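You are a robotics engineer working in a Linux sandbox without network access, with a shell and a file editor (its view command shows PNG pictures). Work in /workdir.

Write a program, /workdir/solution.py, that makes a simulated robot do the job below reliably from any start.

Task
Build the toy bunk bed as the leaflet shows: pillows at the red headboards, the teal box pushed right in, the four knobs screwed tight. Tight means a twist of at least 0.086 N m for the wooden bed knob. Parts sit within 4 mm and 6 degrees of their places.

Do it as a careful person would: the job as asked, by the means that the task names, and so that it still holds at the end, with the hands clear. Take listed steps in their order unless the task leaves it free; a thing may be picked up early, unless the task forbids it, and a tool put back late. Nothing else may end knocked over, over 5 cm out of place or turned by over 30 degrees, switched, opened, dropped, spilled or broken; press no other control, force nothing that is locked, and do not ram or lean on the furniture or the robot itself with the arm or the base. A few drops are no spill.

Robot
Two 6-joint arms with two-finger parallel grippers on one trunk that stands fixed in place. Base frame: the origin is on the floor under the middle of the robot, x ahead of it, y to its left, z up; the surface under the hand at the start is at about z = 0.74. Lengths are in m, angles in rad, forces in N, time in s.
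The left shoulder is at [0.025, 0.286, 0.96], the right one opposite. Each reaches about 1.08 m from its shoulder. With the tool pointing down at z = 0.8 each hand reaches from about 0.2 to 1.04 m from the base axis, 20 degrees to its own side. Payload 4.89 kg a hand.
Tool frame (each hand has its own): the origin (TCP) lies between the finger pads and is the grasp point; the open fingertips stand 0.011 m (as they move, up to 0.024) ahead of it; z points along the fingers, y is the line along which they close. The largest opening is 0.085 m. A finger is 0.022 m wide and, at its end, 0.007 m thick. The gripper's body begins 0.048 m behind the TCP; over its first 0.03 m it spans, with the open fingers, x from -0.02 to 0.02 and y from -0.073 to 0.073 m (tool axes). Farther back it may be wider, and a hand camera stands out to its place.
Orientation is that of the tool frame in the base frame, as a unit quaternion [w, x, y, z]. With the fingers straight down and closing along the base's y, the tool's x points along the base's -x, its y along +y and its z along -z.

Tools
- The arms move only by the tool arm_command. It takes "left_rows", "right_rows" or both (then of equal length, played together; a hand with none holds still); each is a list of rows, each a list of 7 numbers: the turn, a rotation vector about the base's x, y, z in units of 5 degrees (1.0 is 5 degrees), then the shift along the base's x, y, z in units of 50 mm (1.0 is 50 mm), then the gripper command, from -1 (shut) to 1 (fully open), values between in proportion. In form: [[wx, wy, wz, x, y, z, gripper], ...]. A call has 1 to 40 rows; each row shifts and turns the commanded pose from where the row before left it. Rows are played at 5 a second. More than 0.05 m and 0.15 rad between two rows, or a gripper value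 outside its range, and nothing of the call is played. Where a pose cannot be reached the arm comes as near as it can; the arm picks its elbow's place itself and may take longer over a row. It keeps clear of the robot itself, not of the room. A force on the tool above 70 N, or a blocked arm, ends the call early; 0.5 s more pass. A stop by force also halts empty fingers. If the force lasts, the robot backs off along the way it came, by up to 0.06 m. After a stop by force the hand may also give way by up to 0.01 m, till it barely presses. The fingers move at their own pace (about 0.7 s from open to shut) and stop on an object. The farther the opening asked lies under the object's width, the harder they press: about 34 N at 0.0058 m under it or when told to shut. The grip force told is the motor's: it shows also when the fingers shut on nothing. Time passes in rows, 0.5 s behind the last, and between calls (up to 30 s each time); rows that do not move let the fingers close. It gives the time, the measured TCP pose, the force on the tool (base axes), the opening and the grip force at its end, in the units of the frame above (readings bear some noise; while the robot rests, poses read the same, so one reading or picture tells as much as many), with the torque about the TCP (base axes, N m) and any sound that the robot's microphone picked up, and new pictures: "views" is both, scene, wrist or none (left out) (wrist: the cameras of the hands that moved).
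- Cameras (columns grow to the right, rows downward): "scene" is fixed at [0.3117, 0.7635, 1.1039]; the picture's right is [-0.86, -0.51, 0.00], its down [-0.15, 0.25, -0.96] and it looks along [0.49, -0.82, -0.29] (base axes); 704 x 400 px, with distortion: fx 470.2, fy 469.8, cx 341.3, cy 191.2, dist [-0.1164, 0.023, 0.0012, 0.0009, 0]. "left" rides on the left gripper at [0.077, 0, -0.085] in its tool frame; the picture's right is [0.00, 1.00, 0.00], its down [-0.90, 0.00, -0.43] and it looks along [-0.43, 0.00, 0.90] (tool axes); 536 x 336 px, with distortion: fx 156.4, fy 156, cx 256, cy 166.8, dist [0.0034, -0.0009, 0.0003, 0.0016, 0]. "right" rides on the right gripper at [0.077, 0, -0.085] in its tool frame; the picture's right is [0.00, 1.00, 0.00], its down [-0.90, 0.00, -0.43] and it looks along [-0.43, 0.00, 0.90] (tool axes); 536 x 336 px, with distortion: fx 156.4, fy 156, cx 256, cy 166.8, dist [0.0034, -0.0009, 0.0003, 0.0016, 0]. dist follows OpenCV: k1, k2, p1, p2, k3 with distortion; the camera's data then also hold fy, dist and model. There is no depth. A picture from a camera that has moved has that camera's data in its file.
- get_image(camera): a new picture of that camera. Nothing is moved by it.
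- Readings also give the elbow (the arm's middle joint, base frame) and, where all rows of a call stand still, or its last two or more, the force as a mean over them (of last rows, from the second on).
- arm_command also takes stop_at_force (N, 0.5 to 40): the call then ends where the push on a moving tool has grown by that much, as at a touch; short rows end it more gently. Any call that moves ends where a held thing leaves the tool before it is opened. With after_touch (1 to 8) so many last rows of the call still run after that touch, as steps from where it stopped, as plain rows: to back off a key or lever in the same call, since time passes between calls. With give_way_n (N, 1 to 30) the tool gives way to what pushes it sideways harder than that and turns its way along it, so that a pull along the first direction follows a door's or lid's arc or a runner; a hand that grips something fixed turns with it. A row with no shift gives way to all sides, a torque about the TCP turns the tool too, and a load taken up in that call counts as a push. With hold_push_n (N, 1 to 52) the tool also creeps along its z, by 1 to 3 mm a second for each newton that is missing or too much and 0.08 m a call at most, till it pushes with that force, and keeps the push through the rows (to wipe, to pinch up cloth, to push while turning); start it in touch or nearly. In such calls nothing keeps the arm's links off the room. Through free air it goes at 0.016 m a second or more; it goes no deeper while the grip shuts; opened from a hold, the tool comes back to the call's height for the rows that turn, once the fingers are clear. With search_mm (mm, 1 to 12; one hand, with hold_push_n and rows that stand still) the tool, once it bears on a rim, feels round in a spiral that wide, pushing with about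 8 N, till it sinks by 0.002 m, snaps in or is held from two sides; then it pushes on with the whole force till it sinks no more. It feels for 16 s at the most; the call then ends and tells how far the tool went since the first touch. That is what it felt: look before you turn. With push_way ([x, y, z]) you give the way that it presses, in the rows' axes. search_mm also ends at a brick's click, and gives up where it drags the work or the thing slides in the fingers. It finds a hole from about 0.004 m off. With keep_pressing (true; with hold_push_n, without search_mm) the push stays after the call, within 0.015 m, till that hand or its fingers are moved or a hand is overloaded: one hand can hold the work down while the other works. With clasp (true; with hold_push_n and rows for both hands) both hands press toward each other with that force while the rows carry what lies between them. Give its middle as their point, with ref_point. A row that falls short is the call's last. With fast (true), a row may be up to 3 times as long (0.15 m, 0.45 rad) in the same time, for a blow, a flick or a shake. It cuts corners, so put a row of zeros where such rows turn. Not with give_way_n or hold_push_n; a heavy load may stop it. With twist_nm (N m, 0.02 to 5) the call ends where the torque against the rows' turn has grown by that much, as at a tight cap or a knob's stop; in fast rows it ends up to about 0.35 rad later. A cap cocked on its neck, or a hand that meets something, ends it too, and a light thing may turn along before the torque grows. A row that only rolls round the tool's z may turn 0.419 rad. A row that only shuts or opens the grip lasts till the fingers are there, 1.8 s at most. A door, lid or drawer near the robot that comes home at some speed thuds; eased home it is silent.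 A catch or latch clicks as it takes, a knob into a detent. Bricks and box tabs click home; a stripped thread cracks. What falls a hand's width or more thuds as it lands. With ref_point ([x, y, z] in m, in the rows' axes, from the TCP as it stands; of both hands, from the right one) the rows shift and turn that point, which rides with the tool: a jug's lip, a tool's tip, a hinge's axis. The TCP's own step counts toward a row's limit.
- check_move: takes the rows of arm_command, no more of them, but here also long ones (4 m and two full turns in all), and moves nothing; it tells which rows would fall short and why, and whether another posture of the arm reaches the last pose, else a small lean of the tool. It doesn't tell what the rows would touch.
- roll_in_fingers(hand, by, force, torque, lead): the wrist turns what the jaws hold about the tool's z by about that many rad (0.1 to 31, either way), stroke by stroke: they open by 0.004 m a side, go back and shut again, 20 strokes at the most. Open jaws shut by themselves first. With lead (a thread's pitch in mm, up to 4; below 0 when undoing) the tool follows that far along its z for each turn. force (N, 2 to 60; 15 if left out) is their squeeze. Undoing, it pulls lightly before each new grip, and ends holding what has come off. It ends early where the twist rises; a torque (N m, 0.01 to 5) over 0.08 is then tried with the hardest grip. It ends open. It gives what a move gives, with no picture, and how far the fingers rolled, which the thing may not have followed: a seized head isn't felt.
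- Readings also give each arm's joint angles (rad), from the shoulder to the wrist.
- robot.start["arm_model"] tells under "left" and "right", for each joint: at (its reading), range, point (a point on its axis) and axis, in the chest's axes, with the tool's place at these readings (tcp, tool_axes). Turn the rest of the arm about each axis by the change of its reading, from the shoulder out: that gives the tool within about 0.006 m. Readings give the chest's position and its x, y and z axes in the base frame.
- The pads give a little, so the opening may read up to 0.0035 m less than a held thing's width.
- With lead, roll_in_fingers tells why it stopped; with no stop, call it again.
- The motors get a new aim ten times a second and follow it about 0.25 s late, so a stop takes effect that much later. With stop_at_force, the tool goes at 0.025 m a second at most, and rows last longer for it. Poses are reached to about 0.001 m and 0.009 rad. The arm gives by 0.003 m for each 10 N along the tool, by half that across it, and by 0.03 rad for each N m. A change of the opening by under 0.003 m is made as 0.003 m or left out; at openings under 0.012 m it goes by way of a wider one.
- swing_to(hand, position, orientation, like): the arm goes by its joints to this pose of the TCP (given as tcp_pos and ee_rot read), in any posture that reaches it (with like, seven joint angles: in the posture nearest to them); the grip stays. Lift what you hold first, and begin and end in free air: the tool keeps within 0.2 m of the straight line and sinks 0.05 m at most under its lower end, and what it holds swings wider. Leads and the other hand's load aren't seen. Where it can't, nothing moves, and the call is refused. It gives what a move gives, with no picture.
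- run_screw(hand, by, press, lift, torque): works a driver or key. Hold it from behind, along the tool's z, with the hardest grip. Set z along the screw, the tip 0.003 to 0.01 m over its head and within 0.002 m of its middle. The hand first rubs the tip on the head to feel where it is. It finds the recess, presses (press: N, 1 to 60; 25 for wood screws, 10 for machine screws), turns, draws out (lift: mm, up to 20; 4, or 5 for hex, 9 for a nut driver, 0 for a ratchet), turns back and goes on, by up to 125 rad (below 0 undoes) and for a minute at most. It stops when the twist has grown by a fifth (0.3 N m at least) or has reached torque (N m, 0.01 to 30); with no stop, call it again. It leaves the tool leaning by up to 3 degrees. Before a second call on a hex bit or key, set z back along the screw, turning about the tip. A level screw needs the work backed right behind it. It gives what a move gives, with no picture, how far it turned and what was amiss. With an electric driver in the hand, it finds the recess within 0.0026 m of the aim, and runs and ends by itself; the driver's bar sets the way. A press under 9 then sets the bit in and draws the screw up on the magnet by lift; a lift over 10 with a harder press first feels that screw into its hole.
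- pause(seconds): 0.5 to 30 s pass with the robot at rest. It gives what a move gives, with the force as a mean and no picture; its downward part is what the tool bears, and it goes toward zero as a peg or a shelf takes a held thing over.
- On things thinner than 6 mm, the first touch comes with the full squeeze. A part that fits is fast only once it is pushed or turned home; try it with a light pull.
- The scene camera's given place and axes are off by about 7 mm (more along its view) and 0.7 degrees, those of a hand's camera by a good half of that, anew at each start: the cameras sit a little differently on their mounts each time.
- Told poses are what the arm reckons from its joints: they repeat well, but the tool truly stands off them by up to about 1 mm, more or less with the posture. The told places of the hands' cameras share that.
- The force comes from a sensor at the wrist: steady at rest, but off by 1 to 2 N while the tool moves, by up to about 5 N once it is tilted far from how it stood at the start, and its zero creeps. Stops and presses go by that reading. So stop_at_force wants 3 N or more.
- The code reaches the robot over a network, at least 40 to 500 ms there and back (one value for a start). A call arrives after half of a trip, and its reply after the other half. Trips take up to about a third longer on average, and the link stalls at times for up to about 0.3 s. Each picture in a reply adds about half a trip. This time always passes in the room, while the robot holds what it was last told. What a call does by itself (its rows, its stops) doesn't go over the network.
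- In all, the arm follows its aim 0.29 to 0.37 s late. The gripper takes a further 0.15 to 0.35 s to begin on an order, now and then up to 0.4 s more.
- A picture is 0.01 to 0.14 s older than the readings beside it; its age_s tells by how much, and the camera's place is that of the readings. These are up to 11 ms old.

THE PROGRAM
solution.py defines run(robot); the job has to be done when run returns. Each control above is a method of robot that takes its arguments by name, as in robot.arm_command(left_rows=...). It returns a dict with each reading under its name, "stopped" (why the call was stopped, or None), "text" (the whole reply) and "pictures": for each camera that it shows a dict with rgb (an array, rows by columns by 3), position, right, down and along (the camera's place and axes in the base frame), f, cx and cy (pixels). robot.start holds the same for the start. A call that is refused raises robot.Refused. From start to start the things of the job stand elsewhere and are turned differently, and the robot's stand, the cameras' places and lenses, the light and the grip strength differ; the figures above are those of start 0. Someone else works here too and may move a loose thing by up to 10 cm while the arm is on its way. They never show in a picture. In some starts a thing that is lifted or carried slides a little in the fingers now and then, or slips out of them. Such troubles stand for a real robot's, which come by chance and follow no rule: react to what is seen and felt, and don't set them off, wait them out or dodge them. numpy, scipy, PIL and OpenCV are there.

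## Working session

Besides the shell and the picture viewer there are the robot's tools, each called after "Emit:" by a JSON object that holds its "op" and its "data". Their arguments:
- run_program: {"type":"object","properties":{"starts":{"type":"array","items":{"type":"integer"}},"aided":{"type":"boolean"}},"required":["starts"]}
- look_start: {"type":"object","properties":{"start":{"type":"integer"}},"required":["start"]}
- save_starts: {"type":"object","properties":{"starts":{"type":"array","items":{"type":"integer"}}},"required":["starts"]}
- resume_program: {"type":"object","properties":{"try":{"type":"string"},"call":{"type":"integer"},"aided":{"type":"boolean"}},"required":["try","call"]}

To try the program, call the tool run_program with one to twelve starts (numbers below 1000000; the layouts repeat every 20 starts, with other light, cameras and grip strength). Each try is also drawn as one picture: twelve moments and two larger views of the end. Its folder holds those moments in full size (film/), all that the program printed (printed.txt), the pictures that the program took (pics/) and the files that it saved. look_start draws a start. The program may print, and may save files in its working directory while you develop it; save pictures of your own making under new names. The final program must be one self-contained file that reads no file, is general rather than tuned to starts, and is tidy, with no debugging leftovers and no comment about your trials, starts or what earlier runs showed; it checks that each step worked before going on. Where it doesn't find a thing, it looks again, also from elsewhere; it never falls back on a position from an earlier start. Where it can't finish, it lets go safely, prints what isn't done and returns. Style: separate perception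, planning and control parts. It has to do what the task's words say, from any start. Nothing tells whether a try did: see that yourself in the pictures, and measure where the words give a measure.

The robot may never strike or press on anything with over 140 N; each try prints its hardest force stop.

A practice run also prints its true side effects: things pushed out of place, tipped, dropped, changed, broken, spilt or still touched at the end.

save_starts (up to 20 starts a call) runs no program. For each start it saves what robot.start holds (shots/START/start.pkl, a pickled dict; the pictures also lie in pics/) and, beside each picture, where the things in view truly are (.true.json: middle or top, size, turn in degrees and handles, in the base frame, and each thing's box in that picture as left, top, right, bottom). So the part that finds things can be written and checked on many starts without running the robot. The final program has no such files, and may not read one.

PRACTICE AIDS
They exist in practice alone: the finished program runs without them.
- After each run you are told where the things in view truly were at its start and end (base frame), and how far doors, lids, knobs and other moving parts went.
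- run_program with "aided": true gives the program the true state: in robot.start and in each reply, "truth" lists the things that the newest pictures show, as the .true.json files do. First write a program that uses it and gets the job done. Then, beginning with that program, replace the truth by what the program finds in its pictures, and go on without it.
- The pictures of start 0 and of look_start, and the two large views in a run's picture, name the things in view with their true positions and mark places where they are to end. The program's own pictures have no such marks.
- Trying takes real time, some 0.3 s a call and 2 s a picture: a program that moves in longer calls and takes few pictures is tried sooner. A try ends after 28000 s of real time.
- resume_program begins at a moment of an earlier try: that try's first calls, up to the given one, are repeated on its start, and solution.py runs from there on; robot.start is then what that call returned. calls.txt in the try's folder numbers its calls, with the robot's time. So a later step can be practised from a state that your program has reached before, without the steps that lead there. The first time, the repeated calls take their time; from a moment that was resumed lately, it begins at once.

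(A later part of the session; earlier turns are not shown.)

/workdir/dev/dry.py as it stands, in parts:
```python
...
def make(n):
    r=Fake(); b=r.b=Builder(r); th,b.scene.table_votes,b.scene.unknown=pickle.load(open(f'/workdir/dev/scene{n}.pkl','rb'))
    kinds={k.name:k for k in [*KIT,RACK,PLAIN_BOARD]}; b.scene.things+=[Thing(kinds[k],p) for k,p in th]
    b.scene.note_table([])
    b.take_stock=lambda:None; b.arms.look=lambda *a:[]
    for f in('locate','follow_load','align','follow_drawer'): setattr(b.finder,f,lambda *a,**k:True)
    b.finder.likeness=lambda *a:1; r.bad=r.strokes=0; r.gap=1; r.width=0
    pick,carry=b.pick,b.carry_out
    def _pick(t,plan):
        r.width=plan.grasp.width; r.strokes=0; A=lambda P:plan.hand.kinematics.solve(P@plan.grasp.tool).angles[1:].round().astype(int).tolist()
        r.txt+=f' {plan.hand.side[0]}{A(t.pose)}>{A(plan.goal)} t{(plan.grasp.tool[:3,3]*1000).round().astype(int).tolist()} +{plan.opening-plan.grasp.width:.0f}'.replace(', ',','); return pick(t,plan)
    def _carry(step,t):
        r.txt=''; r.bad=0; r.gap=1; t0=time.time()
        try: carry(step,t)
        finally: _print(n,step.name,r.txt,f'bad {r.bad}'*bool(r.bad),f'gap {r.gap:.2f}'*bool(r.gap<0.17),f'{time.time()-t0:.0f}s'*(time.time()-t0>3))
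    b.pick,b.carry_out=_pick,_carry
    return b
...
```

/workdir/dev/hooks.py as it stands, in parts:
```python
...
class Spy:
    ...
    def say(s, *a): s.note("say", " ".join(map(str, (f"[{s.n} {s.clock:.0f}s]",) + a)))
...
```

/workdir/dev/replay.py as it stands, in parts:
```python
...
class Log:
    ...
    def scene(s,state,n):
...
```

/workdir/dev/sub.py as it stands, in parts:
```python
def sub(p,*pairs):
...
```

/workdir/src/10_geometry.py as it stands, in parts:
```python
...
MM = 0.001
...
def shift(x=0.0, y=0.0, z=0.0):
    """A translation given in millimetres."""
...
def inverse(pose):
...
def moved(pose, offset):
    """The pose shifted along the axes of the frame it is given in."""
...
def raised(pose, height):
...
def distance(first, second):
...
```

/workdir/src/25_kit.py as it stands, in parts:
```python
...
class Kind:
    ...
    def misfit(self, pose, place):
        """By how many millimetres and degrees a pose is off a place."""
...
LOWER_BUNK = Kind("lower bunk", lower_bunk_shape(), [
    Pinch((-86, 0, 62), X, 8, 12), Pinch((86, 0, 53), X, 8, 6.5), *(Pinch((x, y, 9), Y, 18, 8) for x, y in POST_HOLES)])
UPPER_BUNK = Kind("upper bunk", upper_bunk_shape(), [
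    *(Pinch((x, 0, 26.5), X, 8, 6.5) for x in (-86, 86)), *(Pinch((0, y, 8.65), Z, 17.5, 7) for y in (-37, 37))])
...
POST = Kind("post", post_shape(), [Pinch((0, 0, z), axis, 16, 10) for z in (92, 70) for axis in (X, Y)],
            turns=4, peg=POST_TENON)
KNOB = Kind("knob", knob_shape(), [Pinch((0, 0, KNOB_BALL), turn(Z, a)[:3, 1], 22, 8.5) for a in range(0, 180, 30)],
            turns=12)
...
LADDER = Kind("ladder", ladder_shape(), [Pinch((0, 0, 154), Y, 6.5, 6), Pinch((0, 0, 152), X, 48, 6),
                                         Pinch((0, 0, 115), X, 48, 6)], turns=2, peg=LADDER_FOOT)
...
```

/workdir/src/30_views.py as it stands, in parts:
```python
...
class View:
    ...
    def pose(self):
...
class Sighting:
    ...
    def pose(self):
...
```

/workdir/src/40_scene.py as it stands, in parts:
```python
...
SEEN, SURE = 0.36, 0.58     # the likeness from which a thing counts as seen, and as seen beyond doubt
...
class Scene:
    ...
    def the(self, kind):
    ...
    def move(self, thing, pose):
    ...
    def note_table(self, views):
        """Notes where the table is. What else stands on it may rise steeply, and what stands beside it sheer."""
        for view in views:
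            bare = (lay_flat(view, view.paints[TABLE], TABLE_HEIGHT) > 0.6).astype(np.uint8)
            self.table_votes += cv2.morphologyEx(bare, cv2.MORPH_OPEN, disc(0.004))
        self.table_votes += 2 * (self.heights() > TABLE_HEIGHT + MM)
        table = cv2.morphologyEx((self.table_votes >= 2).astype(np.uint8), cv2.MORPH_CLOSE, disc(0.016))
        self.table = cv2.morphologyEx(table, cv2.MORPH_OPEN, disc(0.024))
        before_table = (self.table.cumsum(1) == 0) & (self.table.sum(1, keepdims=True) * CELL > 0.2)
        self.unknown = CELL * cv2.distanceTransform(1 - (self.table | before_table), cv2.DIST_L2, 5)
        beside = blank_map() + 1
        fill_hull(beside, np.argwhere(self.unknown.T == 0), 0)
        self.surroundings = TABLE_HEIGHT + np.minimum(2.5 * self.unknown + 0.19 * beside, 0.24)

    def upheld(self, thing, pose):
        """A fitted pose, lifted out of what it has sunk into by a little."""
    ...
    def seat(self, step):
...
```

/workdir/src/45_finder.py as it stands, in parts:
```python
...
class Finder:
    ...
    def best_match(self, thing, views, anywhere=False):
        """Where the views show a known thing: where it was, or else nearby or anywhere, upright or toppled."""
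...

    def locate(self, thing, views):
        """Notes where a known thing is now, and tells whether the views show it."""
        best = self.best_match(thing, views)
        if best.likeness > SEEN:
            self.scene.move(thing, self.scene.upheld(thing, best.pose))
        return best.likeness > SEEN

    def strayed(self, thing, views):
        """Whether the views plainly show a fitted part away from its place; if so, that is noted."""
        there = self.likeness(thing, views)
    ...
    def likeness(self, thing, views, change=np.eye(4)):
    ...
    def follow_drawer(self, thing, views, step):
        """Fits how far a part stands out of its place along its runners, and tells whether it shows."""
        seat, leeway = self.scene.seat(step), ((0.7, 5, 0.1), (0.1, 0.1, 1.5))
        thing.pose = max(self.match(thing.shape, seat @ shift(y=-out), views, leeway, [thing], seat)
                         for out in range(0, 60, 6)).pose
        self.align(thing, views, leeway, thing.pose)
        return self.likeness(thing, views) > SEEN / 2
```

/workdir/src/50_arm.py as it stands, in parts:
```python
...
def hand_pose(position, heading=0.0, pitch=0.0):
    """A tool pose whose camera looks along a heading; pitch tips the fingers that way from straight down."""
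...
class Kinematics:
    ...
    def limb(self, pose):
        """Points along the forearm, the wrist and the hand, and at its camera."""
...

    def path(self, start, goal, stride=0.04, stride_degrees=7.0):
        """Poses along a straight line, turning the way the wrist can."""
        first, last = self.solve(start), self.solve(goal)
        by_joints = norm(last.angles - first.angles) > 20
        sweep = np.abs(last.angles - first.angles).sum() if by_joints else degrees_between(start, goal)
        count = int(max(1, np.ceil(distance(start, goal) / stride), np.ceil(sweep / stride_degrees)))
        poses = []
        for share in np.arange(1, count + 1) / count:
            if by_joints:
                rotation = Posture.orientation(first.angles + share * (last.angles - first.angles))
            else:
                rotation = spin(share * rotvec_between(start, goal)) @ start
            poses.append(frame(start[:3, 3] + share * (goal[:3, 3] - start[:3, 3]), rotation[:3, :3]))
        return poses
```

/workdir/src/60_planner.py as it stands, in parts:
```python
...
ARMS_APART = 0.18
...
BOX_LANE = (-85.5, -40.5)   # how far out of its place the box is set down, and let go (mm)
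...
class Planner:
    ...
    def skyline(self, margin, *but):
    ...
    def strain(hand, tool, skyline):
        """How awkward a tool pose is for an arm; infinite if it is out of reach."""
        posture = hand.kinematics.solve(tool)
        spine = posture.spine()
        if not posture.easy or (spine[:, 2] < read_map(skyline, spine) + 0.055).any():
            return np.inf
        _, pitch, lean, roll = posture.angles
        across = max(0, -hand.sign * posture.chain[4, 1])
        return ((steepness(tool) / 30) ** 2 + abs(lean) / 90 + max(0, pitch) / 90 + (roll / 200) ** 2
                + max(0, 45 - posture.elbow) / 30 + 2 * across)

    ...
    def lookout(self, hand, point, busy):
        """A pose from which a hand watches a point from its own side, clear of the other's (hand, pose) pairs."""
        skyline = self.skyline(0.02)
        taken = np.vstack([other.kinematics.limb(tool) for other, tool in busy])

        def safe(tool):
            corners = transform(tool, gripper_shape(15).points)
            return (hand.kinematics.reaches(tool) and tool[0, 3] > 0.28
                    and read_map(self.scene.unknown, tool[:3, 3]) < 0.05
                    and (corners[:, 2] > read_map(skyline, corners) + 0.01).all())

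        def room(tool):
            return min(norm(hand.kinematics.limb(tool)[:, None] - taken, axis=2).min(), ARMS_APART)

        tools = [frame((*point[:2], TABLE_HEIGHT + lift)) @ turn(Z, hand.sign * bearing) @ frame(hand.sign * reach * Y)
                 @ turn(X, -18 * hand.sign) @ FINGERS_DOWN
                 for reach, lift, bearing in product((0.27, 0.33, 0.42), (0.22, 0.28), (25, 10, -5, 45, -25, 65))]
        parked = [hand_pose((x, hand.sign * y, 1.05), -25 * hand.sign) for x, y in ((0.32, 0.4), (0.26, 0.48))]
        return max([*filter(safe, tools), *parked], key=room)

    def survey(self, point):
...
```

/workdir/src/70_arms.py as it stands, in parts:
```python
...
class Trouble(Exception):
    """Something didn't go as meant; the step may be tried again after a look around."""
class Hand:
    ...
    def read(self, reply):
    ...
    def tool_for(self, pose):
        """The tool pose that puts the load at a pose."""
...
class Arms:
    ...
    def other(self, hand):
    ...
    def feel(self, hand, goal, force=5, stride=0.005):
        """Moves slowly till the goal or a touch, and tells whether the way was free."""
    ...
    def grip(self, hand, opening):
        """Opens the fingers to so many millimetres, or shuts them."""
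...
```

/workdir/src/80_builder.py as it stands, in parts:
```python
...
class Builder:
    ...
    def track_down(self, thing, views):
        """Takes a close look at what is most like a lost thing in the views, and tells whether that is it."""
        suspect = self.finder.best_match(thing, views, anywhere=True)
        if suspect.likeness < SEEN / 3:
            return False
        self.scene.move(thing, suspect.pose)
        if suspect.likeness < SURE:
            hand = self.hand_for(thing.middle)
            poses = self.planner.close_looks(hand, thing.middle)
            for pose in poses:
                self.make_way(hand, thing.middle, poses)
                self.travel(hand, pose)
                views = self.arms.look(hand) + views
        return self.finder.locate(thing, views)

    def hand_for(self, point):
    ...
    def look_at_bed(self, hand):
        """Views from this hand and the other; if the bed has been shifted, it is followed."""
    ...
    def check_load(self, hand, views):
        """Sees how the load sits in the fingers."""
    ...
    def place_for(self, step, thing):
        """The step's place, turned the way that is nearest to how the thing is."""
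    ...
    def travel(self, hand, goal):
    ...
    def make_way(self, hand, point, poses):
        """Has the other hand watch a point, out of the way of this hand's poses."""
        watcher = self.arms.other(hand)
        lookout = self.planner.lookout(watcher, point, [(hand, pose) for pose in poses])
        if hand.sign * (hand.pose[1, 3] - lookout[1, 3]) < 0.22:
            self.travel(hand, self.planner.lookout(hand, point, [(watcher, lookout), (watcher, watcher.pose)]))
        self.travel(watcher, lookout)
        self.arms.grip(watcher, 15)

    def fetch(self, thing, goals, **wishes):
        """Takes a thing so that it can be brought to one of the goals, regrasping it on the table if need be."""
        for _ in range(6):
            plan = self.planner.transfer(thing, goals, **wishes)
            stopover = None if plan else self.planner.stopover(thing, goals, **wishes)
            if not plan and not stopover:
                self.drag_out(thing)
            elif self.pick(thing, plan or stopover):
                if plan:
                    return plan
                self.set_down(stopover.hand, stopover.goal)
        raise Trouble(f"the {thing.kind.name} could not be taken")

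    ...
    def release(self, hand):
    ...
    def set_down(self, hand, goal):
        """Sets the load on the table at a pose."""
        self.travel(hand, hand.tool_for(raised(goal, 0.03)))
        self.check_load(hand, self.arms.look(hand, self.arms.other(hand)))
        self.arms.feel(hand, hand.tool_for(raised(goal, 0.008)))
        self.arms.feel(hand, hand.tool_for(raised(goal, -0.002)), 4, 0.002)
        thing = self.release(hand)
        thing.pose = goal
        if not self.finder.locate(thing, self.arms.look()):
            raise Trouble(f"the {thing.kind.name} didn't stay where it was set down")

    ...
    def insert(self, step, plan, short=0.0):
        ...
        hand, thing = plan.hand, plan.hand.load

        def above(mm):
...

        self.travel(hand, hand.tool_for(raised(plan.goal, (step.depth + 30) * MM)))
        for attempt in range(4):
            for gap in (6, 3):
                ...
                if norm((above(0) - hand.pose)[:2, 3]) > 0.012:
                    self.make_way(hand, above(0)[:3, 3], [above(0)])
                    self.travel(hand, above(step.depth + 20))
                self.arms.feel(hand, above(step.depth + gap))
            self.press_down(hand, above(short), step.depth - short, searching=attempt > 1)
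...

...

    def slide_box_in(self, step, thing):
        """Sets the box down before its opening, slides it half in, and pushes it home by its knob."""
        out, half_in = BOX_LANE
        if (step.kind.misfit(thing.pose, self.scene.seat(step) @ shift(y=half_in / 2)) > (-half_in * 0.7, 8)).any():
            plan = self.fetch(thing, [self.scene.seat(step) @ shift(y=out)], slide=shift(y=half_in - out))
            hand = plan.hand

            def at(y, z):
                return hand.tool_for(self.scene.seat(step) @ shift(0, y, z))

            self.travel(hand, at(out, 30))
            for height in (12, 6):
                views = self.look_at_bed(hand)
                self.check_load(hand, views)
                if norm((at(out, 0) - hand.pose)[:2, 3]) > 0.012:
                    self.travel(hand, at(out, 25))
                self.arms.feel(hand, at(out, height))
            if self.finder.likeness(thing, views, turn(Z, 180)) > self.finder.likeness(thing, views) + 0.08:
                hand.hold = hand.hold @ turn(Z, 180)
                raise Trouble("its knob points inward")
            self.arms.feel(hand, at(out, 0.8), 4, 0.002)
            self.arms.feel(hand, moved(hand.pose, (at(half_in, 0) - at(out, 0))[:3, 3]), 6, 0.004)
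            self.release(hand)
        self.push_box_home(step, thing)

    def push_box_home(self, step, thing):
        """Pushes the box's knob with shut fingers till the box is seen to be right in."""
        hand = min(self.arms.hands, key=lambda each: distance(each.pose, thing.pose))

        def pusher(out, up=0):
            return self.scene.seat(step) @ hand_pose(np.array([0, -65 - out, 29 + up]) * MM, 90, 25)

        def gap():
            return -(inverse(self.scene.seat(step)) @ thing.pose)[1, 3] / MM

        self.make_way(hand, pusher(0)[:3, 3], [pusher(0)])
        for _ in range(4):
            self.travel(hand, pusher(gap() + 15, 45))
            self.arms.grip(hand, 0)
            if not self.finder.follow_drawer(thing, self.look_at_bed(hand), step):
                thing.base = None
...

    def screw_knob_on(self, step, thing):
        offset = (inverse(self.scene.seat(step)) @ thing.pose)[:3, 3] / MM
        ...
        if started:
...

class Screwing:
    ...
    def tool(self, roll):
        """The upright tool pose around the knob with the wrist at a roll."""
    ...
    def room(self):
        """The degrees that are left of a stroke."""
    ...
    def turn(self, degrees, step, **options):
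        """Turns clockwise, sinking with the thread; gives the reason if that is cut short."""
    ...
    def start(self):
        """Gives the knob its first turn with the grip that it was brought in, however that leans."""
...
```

```bash
cd /workdir && export OMP_NUM_THREADS=1 && cat dev/sub.py && cat > /tmp/e.py <<'EOF'
exec(open('/workdir/dev/sub.py').read())
sub('40','np.minimum(2.5 * self.unknown + 0.19 * beside, 0.24)','np.minimum(2.5 * self.unknown + beside, 0.2)')
sub('45','''        best = self.best_match(thing, views)
        if best.likeness > SEEN:
            self.scene.move(thing, self.scene.upheld(thing, best.pose))
        return best.likeness > SEEN
''','''        best = self.best_match(thing, views)
        unmoved = (thing.kind.misfit(best.pose, thing.pose) < (3, 6)).all()
        seen = best.likeness > (SEEN * 0.6 if expected and unmoved else SEEN)
        if seen:
            self.scene.move(thing, self.scene.upheld(thing, best.pose))
        return seen
''','def locate(self, thing, views):','def locate(self, thing, views, expected=True):',
'for out in range(0, 60, 6))','for out in range(0, 90, 6))')
sub('60','''        skyline = self.skyline(0.02)
        taken = np.vstack([other.kinematics.limb(tool) for other, tool in busy])
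''','''        skyline = self.skyline(0.02)
''','''        def room(tool):
            return min(norm(hand.kinematics.limb(tool)[:, None] - taken, axis=2).min(), ARMS_APART)

''','','''        parked = [hand_pose((x, hand.sign * y, 1.05), -25 * hand.sign) for x, y in ((0.32, 0.4), (0.26, 0.48))]
        return max([*filter(safe, tools), *parked], key=room)
''','''        parked = hand_pose((0.33, hand.sign * 0.36, 1.08), -25 * hand.sign)
        taken = np.vstack([other.kinematics.limb(tool) for other, tool in busy])
        return max([*filter(safe, tools), parked], key=lambda tool: min(hand.kinematics.gap(tool, taken), ARMS_APART))
''','''        if not posture.easy or (spine''','''        if not posture.easy or hand.sign * tool[1, 3] < -0.27 or (spine''')
sub('50','''    def path(self, start''','''    def gap(self, pose, points):
        """How near the arm comes to any of the points."""
        return norm(self.limb(pose)[:, None] - points, axis=2).min()

    def path(self, start''')
sub('80','return self.finder.locate(thing, views)\n','return self.finder.locate(thing, views, expected=False)\n',
'''        if hand.sign * (hand.pose[1, 3] - lookout[1, 3]) < 0.22:
''','''        gap = watcher.kinematics.gap(lookout, hand.kinematics.limb(hand.pose))
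        if min(gap, hand.sign * (hand.pose - lookout)[1, 3] + 0.1) < ARMS_APART:
''',
'''    def fetch(self''','''    def bring(self, hand, pose):
        """Carries the load to a pose, where the other hand watches it."""
        for _ in range(2):
            self.make_way(hand, pose[:3, 3], [hand.pose, hand.tool_for(pose)])
            self.travel(hand, hand.tool_for(pose))

    def fetch(self''',
'self.travel(hand, hand.tool_for(raised(goal, 0.03)))','self.bring(hand, raised(goal, 0.03))',
'self.travel(hand, hand.tool_for(raised(plan.goal, (step.depth + 30) * MM)))','self.bring(hand, raised(plan.goal, (step.depth + 30) * MM))',
'''                    self.make_way(hand, above(0)[:3, 3], [above(0)])
                    self.travel(hand, above(step.depth + 20))
''','''                    self.bring(hand, raised(self.place_for(step, thing), (step.depth + 20) * MM))
''')
s=open('/workdir/src/80_builder.py').read()
a,b=s.index('    def slide_box_in'),s.index('    def screw_knob_on')
s=s[:a]+'''    def slide_box_in(self, step, thing):
        out, half_in = BOX_LANE
        if (step.kind.misfit(thing.pose, self.scene.seat(step) @ shift(y=half_in / 2)) > (-half_in * 0.7, 8)).any():
            hand = self.fetch(thing, [self.scene.seat(step) @ shift(y=out)], slide=shift(y=half_in - out)).hand
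            self.enter_box(step, hand)
            self.release(hand)
        self.push_box_home(step, thing)

    def enter_box(self, step, hand):
        """Lowers the box to the table before its opening and slides it half in, keeping hold of it."""
        (out, half_in), thing = BOX_LANE, hand.load

        def at(y, z):
            return hand.tool_for(self.scene.seat(step) @ shift(0, y, z))

        for _ in range(3):
            for height in (30, 12, 6):
                if norm((at(out, 0) - hand.pose)[:2, 3]) > 0.012:
                    self.bring(hand, self.scene.seat(step) @ shift(0, out, 30))
                self.arms.feel(hand, at(out, height))
                views = self.look_at_bed(hand)
                self.check_load(hand, views)
            if self.finder.likeness(thing, views, turn(Z, 180)) > self.finder.likeness(thing, views) + 0.08:
                hand.hold = hand.hold @ turn(Z, 180)
                raise Trouble("its knob points inward")
            inward = (at(half_in, 0) - at(out, 0))[:3, 3]
            self.arms.feel(hand, at(out, -5), 4, 0.002)
            self.arms.feel(hand, raised(hand.pose, MM))
            self.arms.feel(hand, moved(hand.pose, inward), 6, 0.004)
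            self.check_load(hand, self.look_at_bed(hand))
            if (step.kind.misfit(thing.pose, self.scene.seat(step) @ shift(y=half_in)) < (12, 8)).all():
                return
            self.arms.feel(hand, moved(hand.pose, -inward), 6, 0.004)
        raise Trouble("it doesn't enter its opening")

    def push_box_home(self, step, thing):
        """Pushes the box's knob with shut fingers till the box is seen to be right in."""
        hand = min(self.arms.hands, key=lambda each: distance(each.pose, thing.pose))

        def pusher(out, up=0):
            return self.scene.seat(step) @ hand_pose(np.array([0, -65 - out, 29 + up]) * MM, 90, 25)

        def gap():
            return -(inverse(self.scene.seat(step)) @ thing.pose)[1, 3] / MM

        for _ in range(4):
            self.make_way(hand, pusher(0)[:3, 3], [pusher(0)])
            self.travel(hand, pusher(gap() + 15, 45))
            self.arms.grip(hand, 0)
            if not self.finder.follow_drawer(thing, self.look_at_bed(hand), step) or gap() > 65:
                thing.base = None
                self.done.pop(step, None)
                raise Trouble("the box doesn't show in its opening")
            if gap() < 1.5:
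                thing.base = self.scene.the(step.base)
                return
            for goal in (pusher(gap() + 12, 30), pusher(gap() + 12), pusher(-2.5)):
                if not self.arms.feel(hand, goal, 8, 0.004):
                    break
            self.arms.feel(hand, moved(hand.pose, (pusher(14, 3) - pusher(0))[:3, 3]), 12)
            thing.pose = self.scene.seat(step)
        raise Trouble("the box doesn't go right in")

'''+s[b:]
open('/workdir/src/80_builder.py','w').write(s)
EOF
python3 /tmp/e.py && sed -i "s/    pick,carry=b.pick,b.carry_out/    pick,carry=b.pick,b.carry_out; lo=b.planner.lookout\n    def _lo(*a):\n        P=lo(*a); r.txt+=' PARK'*bool(P[2,3]>1.07); return P\n    b.planner.lookout=_lo/" dev/dry.py && (timeout 550 python3 dev/dry.py $(seq 20 29) > /tmp/d1.txt 2>&1 &) ; timeout 550 python3 dev/dry.py $(seq 30 39) > /tmp/d2.txt 2>&1; sleep 10; cat /tmp/d1.txt /tmp/d2.txt | grep -E "box|PARK|bad|gap|site|again|Error|Trouble" | cut -c1-170
```

```text
def sub(p,*pairs):
    import glob
    p=glob.glob('/workdir/src/'+p+'*')[0] if p[0].isdigit() else '/workdir/'+p; s=open(p).read()
    for a,b in zip(pairs[::2],pairs[1::2]):
        assert s.count(a)==1,(p,a,s.count(a)); s=s.replace(a,b)
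    open(p,'w').write(s)
20 teal box  r[-15,-4,-15]>[-11,-10,-43] t[0,-24,26] +14   
20 site [560.  30.] rows 2778
21 teal box  r[-15,0,-1]>[-10,-11,-48] t[0,-24,26] +14   
21 site [410. -60.] rows 2951
22 teal box  r[-15,-2,-6]>[-10,-11,-48] t[0,-24,26] +14   
22 site [510.  50.] rows 2822
23 teal box  r[-15,2,7]>[-10,-11,-45] t[0,-24,26] +14   
23 site [520.  30.] rows 2880
24 teal box  r[-15,-1,-5]>[-10,-12,-50] t[0,-24,26] +14   
24 site [460.  30.] rows 2882
25 teal box  r[-13,-7,-29]>[-11,-10,-43] t[0,-24,26] +14   
25 site [650. 130.] rows 2696
26 teal box  r[-15,-1,-4]>[-10,-11,-46] t[0,-24,26] +14   
26 site [510.  30.] rows 2813
27 teal box  r[-15,2,8]>[-10,-11,-46] t[0,-24,26] +14   
27 site [490.   0.] rows 2833
28 teal box  r[-15,3,12]>[-12,-9,-34] t[0,-24,26] +14   
28 site [640. -10.] rows 2740
29 teal box  r[-14,-4,-17]>[-8,-13,-58] t[0,-24,26] +14   
29 site [410.  90.] rows 2856
30 teal box  r[-15,-3,-13]>[-9,-12,-55] t[0,-24,26] +14   
30 site [410.  30.] rows 2894
31 teal box  r[-13,-1,-10]>[-11,-10,-43] t[0,-24,26] +14   
31 site [560.  30.] rows 2761
32 teal box  r[-15,0,1]>[-9,-12,-55] t[0,-24,26] +14   
32 site [420.  40.] rows 2910
33 teal box  r[-15,3,12]>[-11,-11,-44] t[0,-24,26] +14   
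33 site [520.  10.] rows 2819
34 teal box  r[-15,3,11]>[-13,-8,-32] t[0,-24,26] +14   
34 site [630. -50.] rows 2757
35 teal box  r[-15,1,2]>[-11,-11,-45] t[0,-24,26] +14   
35 site [490. -10.] rows 2850
36 teal box  r[-15,1,3]>[-10,-11,-45] t[0,-24,26] +14   
36 site [520.  30.] rows 2840
37 teal box  r[-15,-3,-11]>[-9,-12,-53] t[0,-24,26] +14   
37 site [460.  80.] rows 2828
38 teal box  r[-15,2,6]>[-10,-11,-46] t[0,-24,26] +14   
38 site [510.  30.] rows 3000
39 teal box  r[-15,-3,-10]>[-10,-11,-46] t[0,-24,26] +14   
39 site [510.  30.] rows 2799
```

```bash
cd /workdir && cat /tmp/d1.txt /tmp/d2.txt | grep -E "mattress|bunk" | grep -vE "\[0,0,-?[0-9]+\]>\[0,0,-?[0-9]+\] t\[[-0-9,]+\] \+14 *$" | cut -c1-150; cat /tmp/d1.txt /tmp/d2.txt | grep -E ">.*>" | cut -c1-170; grep -h -B3 "TROUBLE.*slipped" runs/02[012]*/log.txt | cut -c1-260 | head -40
```

```text
22 blue mattress  l[-5,-1,-48]>[0,0,116] t[0,0,28] +14   
23 blue mattress  l[-6,3,-11]>[0,0,117] t[0,0,28] +14   
27 blue mattress  l[-7,-1,-53]>[0,0,-59] t[0,0,28] +14   
28 blue mattress  l[-5,2,-12]>[0,0,116] t[0,0,28] +14   
30 blue mattress  l[-5,-1,-44]>[0,0,123] t[0,0,28] +14   
31 blue mattress  l[-5,1,47]>[0,0,116] t[0,0,28] +14   
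33 blue mattress  l[-6,-1,-2]>[0,0,119] t[0,0,28] +14   
34 blue mattress  l[-5,4,35]>[0,0,119] t[0,0,29] +14   
39 blue mattress  l[-5,2,34]>[0,0,-62] t[0,0,28] +14   
38 front foot knob  r[-11,-11,-45]>[-15,1,4] t[-2,4,45] +14 l[0,0,-14]>[0,0,7] t[0,0,44] +14   
[29 71s] > l 1 [751.4 34.1 814.8] F [0.5 -0.2 0.4] T -0.09 o 8.2
[30 73s] > l 5 20 [751.2 34.8 829.5] F [-0.6 -0.3 -3.3] T 0.0 o 8.2
[31 74s] > l 31 [742.6 37.6 871.2] F [0.1 -0.4 -0.3] T 0.01 o 0.0 stopped in row 4 (left hand): the held thing left the tool
[31 74s] TROUBLE the lower bunk slipped out of the fingers
--
[103 212s] > r 1 [776.2 -161.8 852.1] F [0.2 -0.8 -0.1] T 0.01 o 16.0
[104 215s] > r 8 20 [776.1 -161.8 884.] F [0.1 -0.2 -1.2] T 0.0 o 16.0
[105 220s] > r 25 [482.4 3.2 930.2] F [0.4 -0.5 -0.3] T 0.0 o 0.0 stopped in row 20 (right hand): the held thing left the tool
[105 220s] TROUBLE the post slipped out of the fingers
--
[106 221s] STEP back head post
[106 221s] PICK post right at [32.2 -0.3 -0.4 -23.3] to [35.9 -0.1 -0.1 -36.7] tool [0. -0. 106.5] open 30
[107 223s] > l 7 [332.1 268.2 959.9] F [-0.4 -0.1 -0.4] T 0.04 o 15.2
[107 223s] TROUBLE the post slipped out of the fingers
--
[108 225s] STEP back head post
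[108 225s] PICK post right at [32.2 -0.3 -0.4 -23.3] to [35.9 -0.1 -0.1 -36.7] tool [0. -0. 106.5] open 30
[109 227s] > l 7 [332.7 269.2 959.8] F [-0.1 -0.2 -0.2] T 0.02 o 15.2
[109 227s] TROUBLE the post slipped out of the fingers
--
[110 229s] STEP back head post
[110 229s] PICK post right at [32.2 -0.3 -0.4 -23.3] to [35.9 -0.1 -0.1 -36.7] tool [0. -0. 106.5] open 30
[111 231s] > l 7 [332. 268.8 960.4] F [0. -0.2 -0.1] T 0.01 o 15.2
[111 231s] TROUBLE the post slipped out of the fingers
--
[112 233s] STEP back head post
[112 233s] PICK post right at [32.2 -0.3 -0.4 -23.3] to [35.9 -0.1 -0.1 -36.7] tool [0. -0. 106.5] open 30
[113 235s] > l 7 [332. 267.8 960.7] F [-0.5 -0.7 -0.1] T 0.06 o 15.2
[113 235s] TROUBLE the post slipped out of the fingers
--
[114 237s] STEP back head post
[114 237s] PICK post right at [32.2 -0.3 -0.4 -23.3] to [35.9 -0.1 -0.1 -36.7] tool [0. 0. 106.5] open 30
[115 239s] > l 7 [333. 268.8 960.1] F [-0.1 -0.2 0.1] T 0.02 o 15.2
[115 239s] TROUBLE the post slipped out of the fingers
--
[154 315s] > r 1 [888.5 -158.4 851.6] F [0.5 0.4 0.6] T 0.0 o 16.0
[155 317s] > r 8 20 [888.4 -158.6 883.7] F [0.4 0. 0.3] T -0.02 o 16.0
[156 320s] > r 30 [811.5 -105.9 930.4] F [0.8 0.4 0.6] T -0.01 o 0.0 stopped in row 7 (right hand): the held thing left the tool
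[156 320s] TROUBLE the post slipped out of the fingers
--
```

```bash
cd /workdir && cat > dev/xdrop.py <<'EOF'
DROP_P = 0.3
def EXTRA(b, spy):
    rng = np.random.default_rng(int(abs(spy.start["pictures"]["left"]["cx"]) * 1000) if "pictures" in spy.start else 1); ac = spy.arm_command; seen = set()
    def arm_command(**k):
        for h in b.arms.hands:
            rows = k.get(h.side + "_rows")
            if rows and h.load and len(k) == 1 and len(rows) > 9 and id(h.load) not in seen:
                seen.add(id(h.load))
                if rng.random() < DROP_P * (0.6 if h.load.kind in (POST, KNOB) else 1.4):
                    n = int(rng.integers(1, len(rows) - 2)); o = min(h.opening + 10, 85) / 42.5 - 1
                    spy.say("DROP", h.load.kind.name, n, len(rows))
                    ac(**{h.side + "_rows": rows[:n] + [r[:6] + [o] for r in rows[n:n + 4]]})
                    if h.load.kind in (POST, LADDER, LOWER_BUNK, UPPER_BUNK) or n > len(rows) - 7: ac(**{h.side + "_rows": [[0, 0, 0, 0, 0, 0.5, o]] * 1})
                    r = ac(**{h.side + "_rows": [[0, 0, 0, 0, 0, 0, -1]]})
                    return {**r, "stopped": "the held thing left the tool"}
        return ac(**k)
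    spy.arm_command = arm_command
EOF
python3 dev/build.py dev dev/xdrop.py
```

```text
(no output)
```

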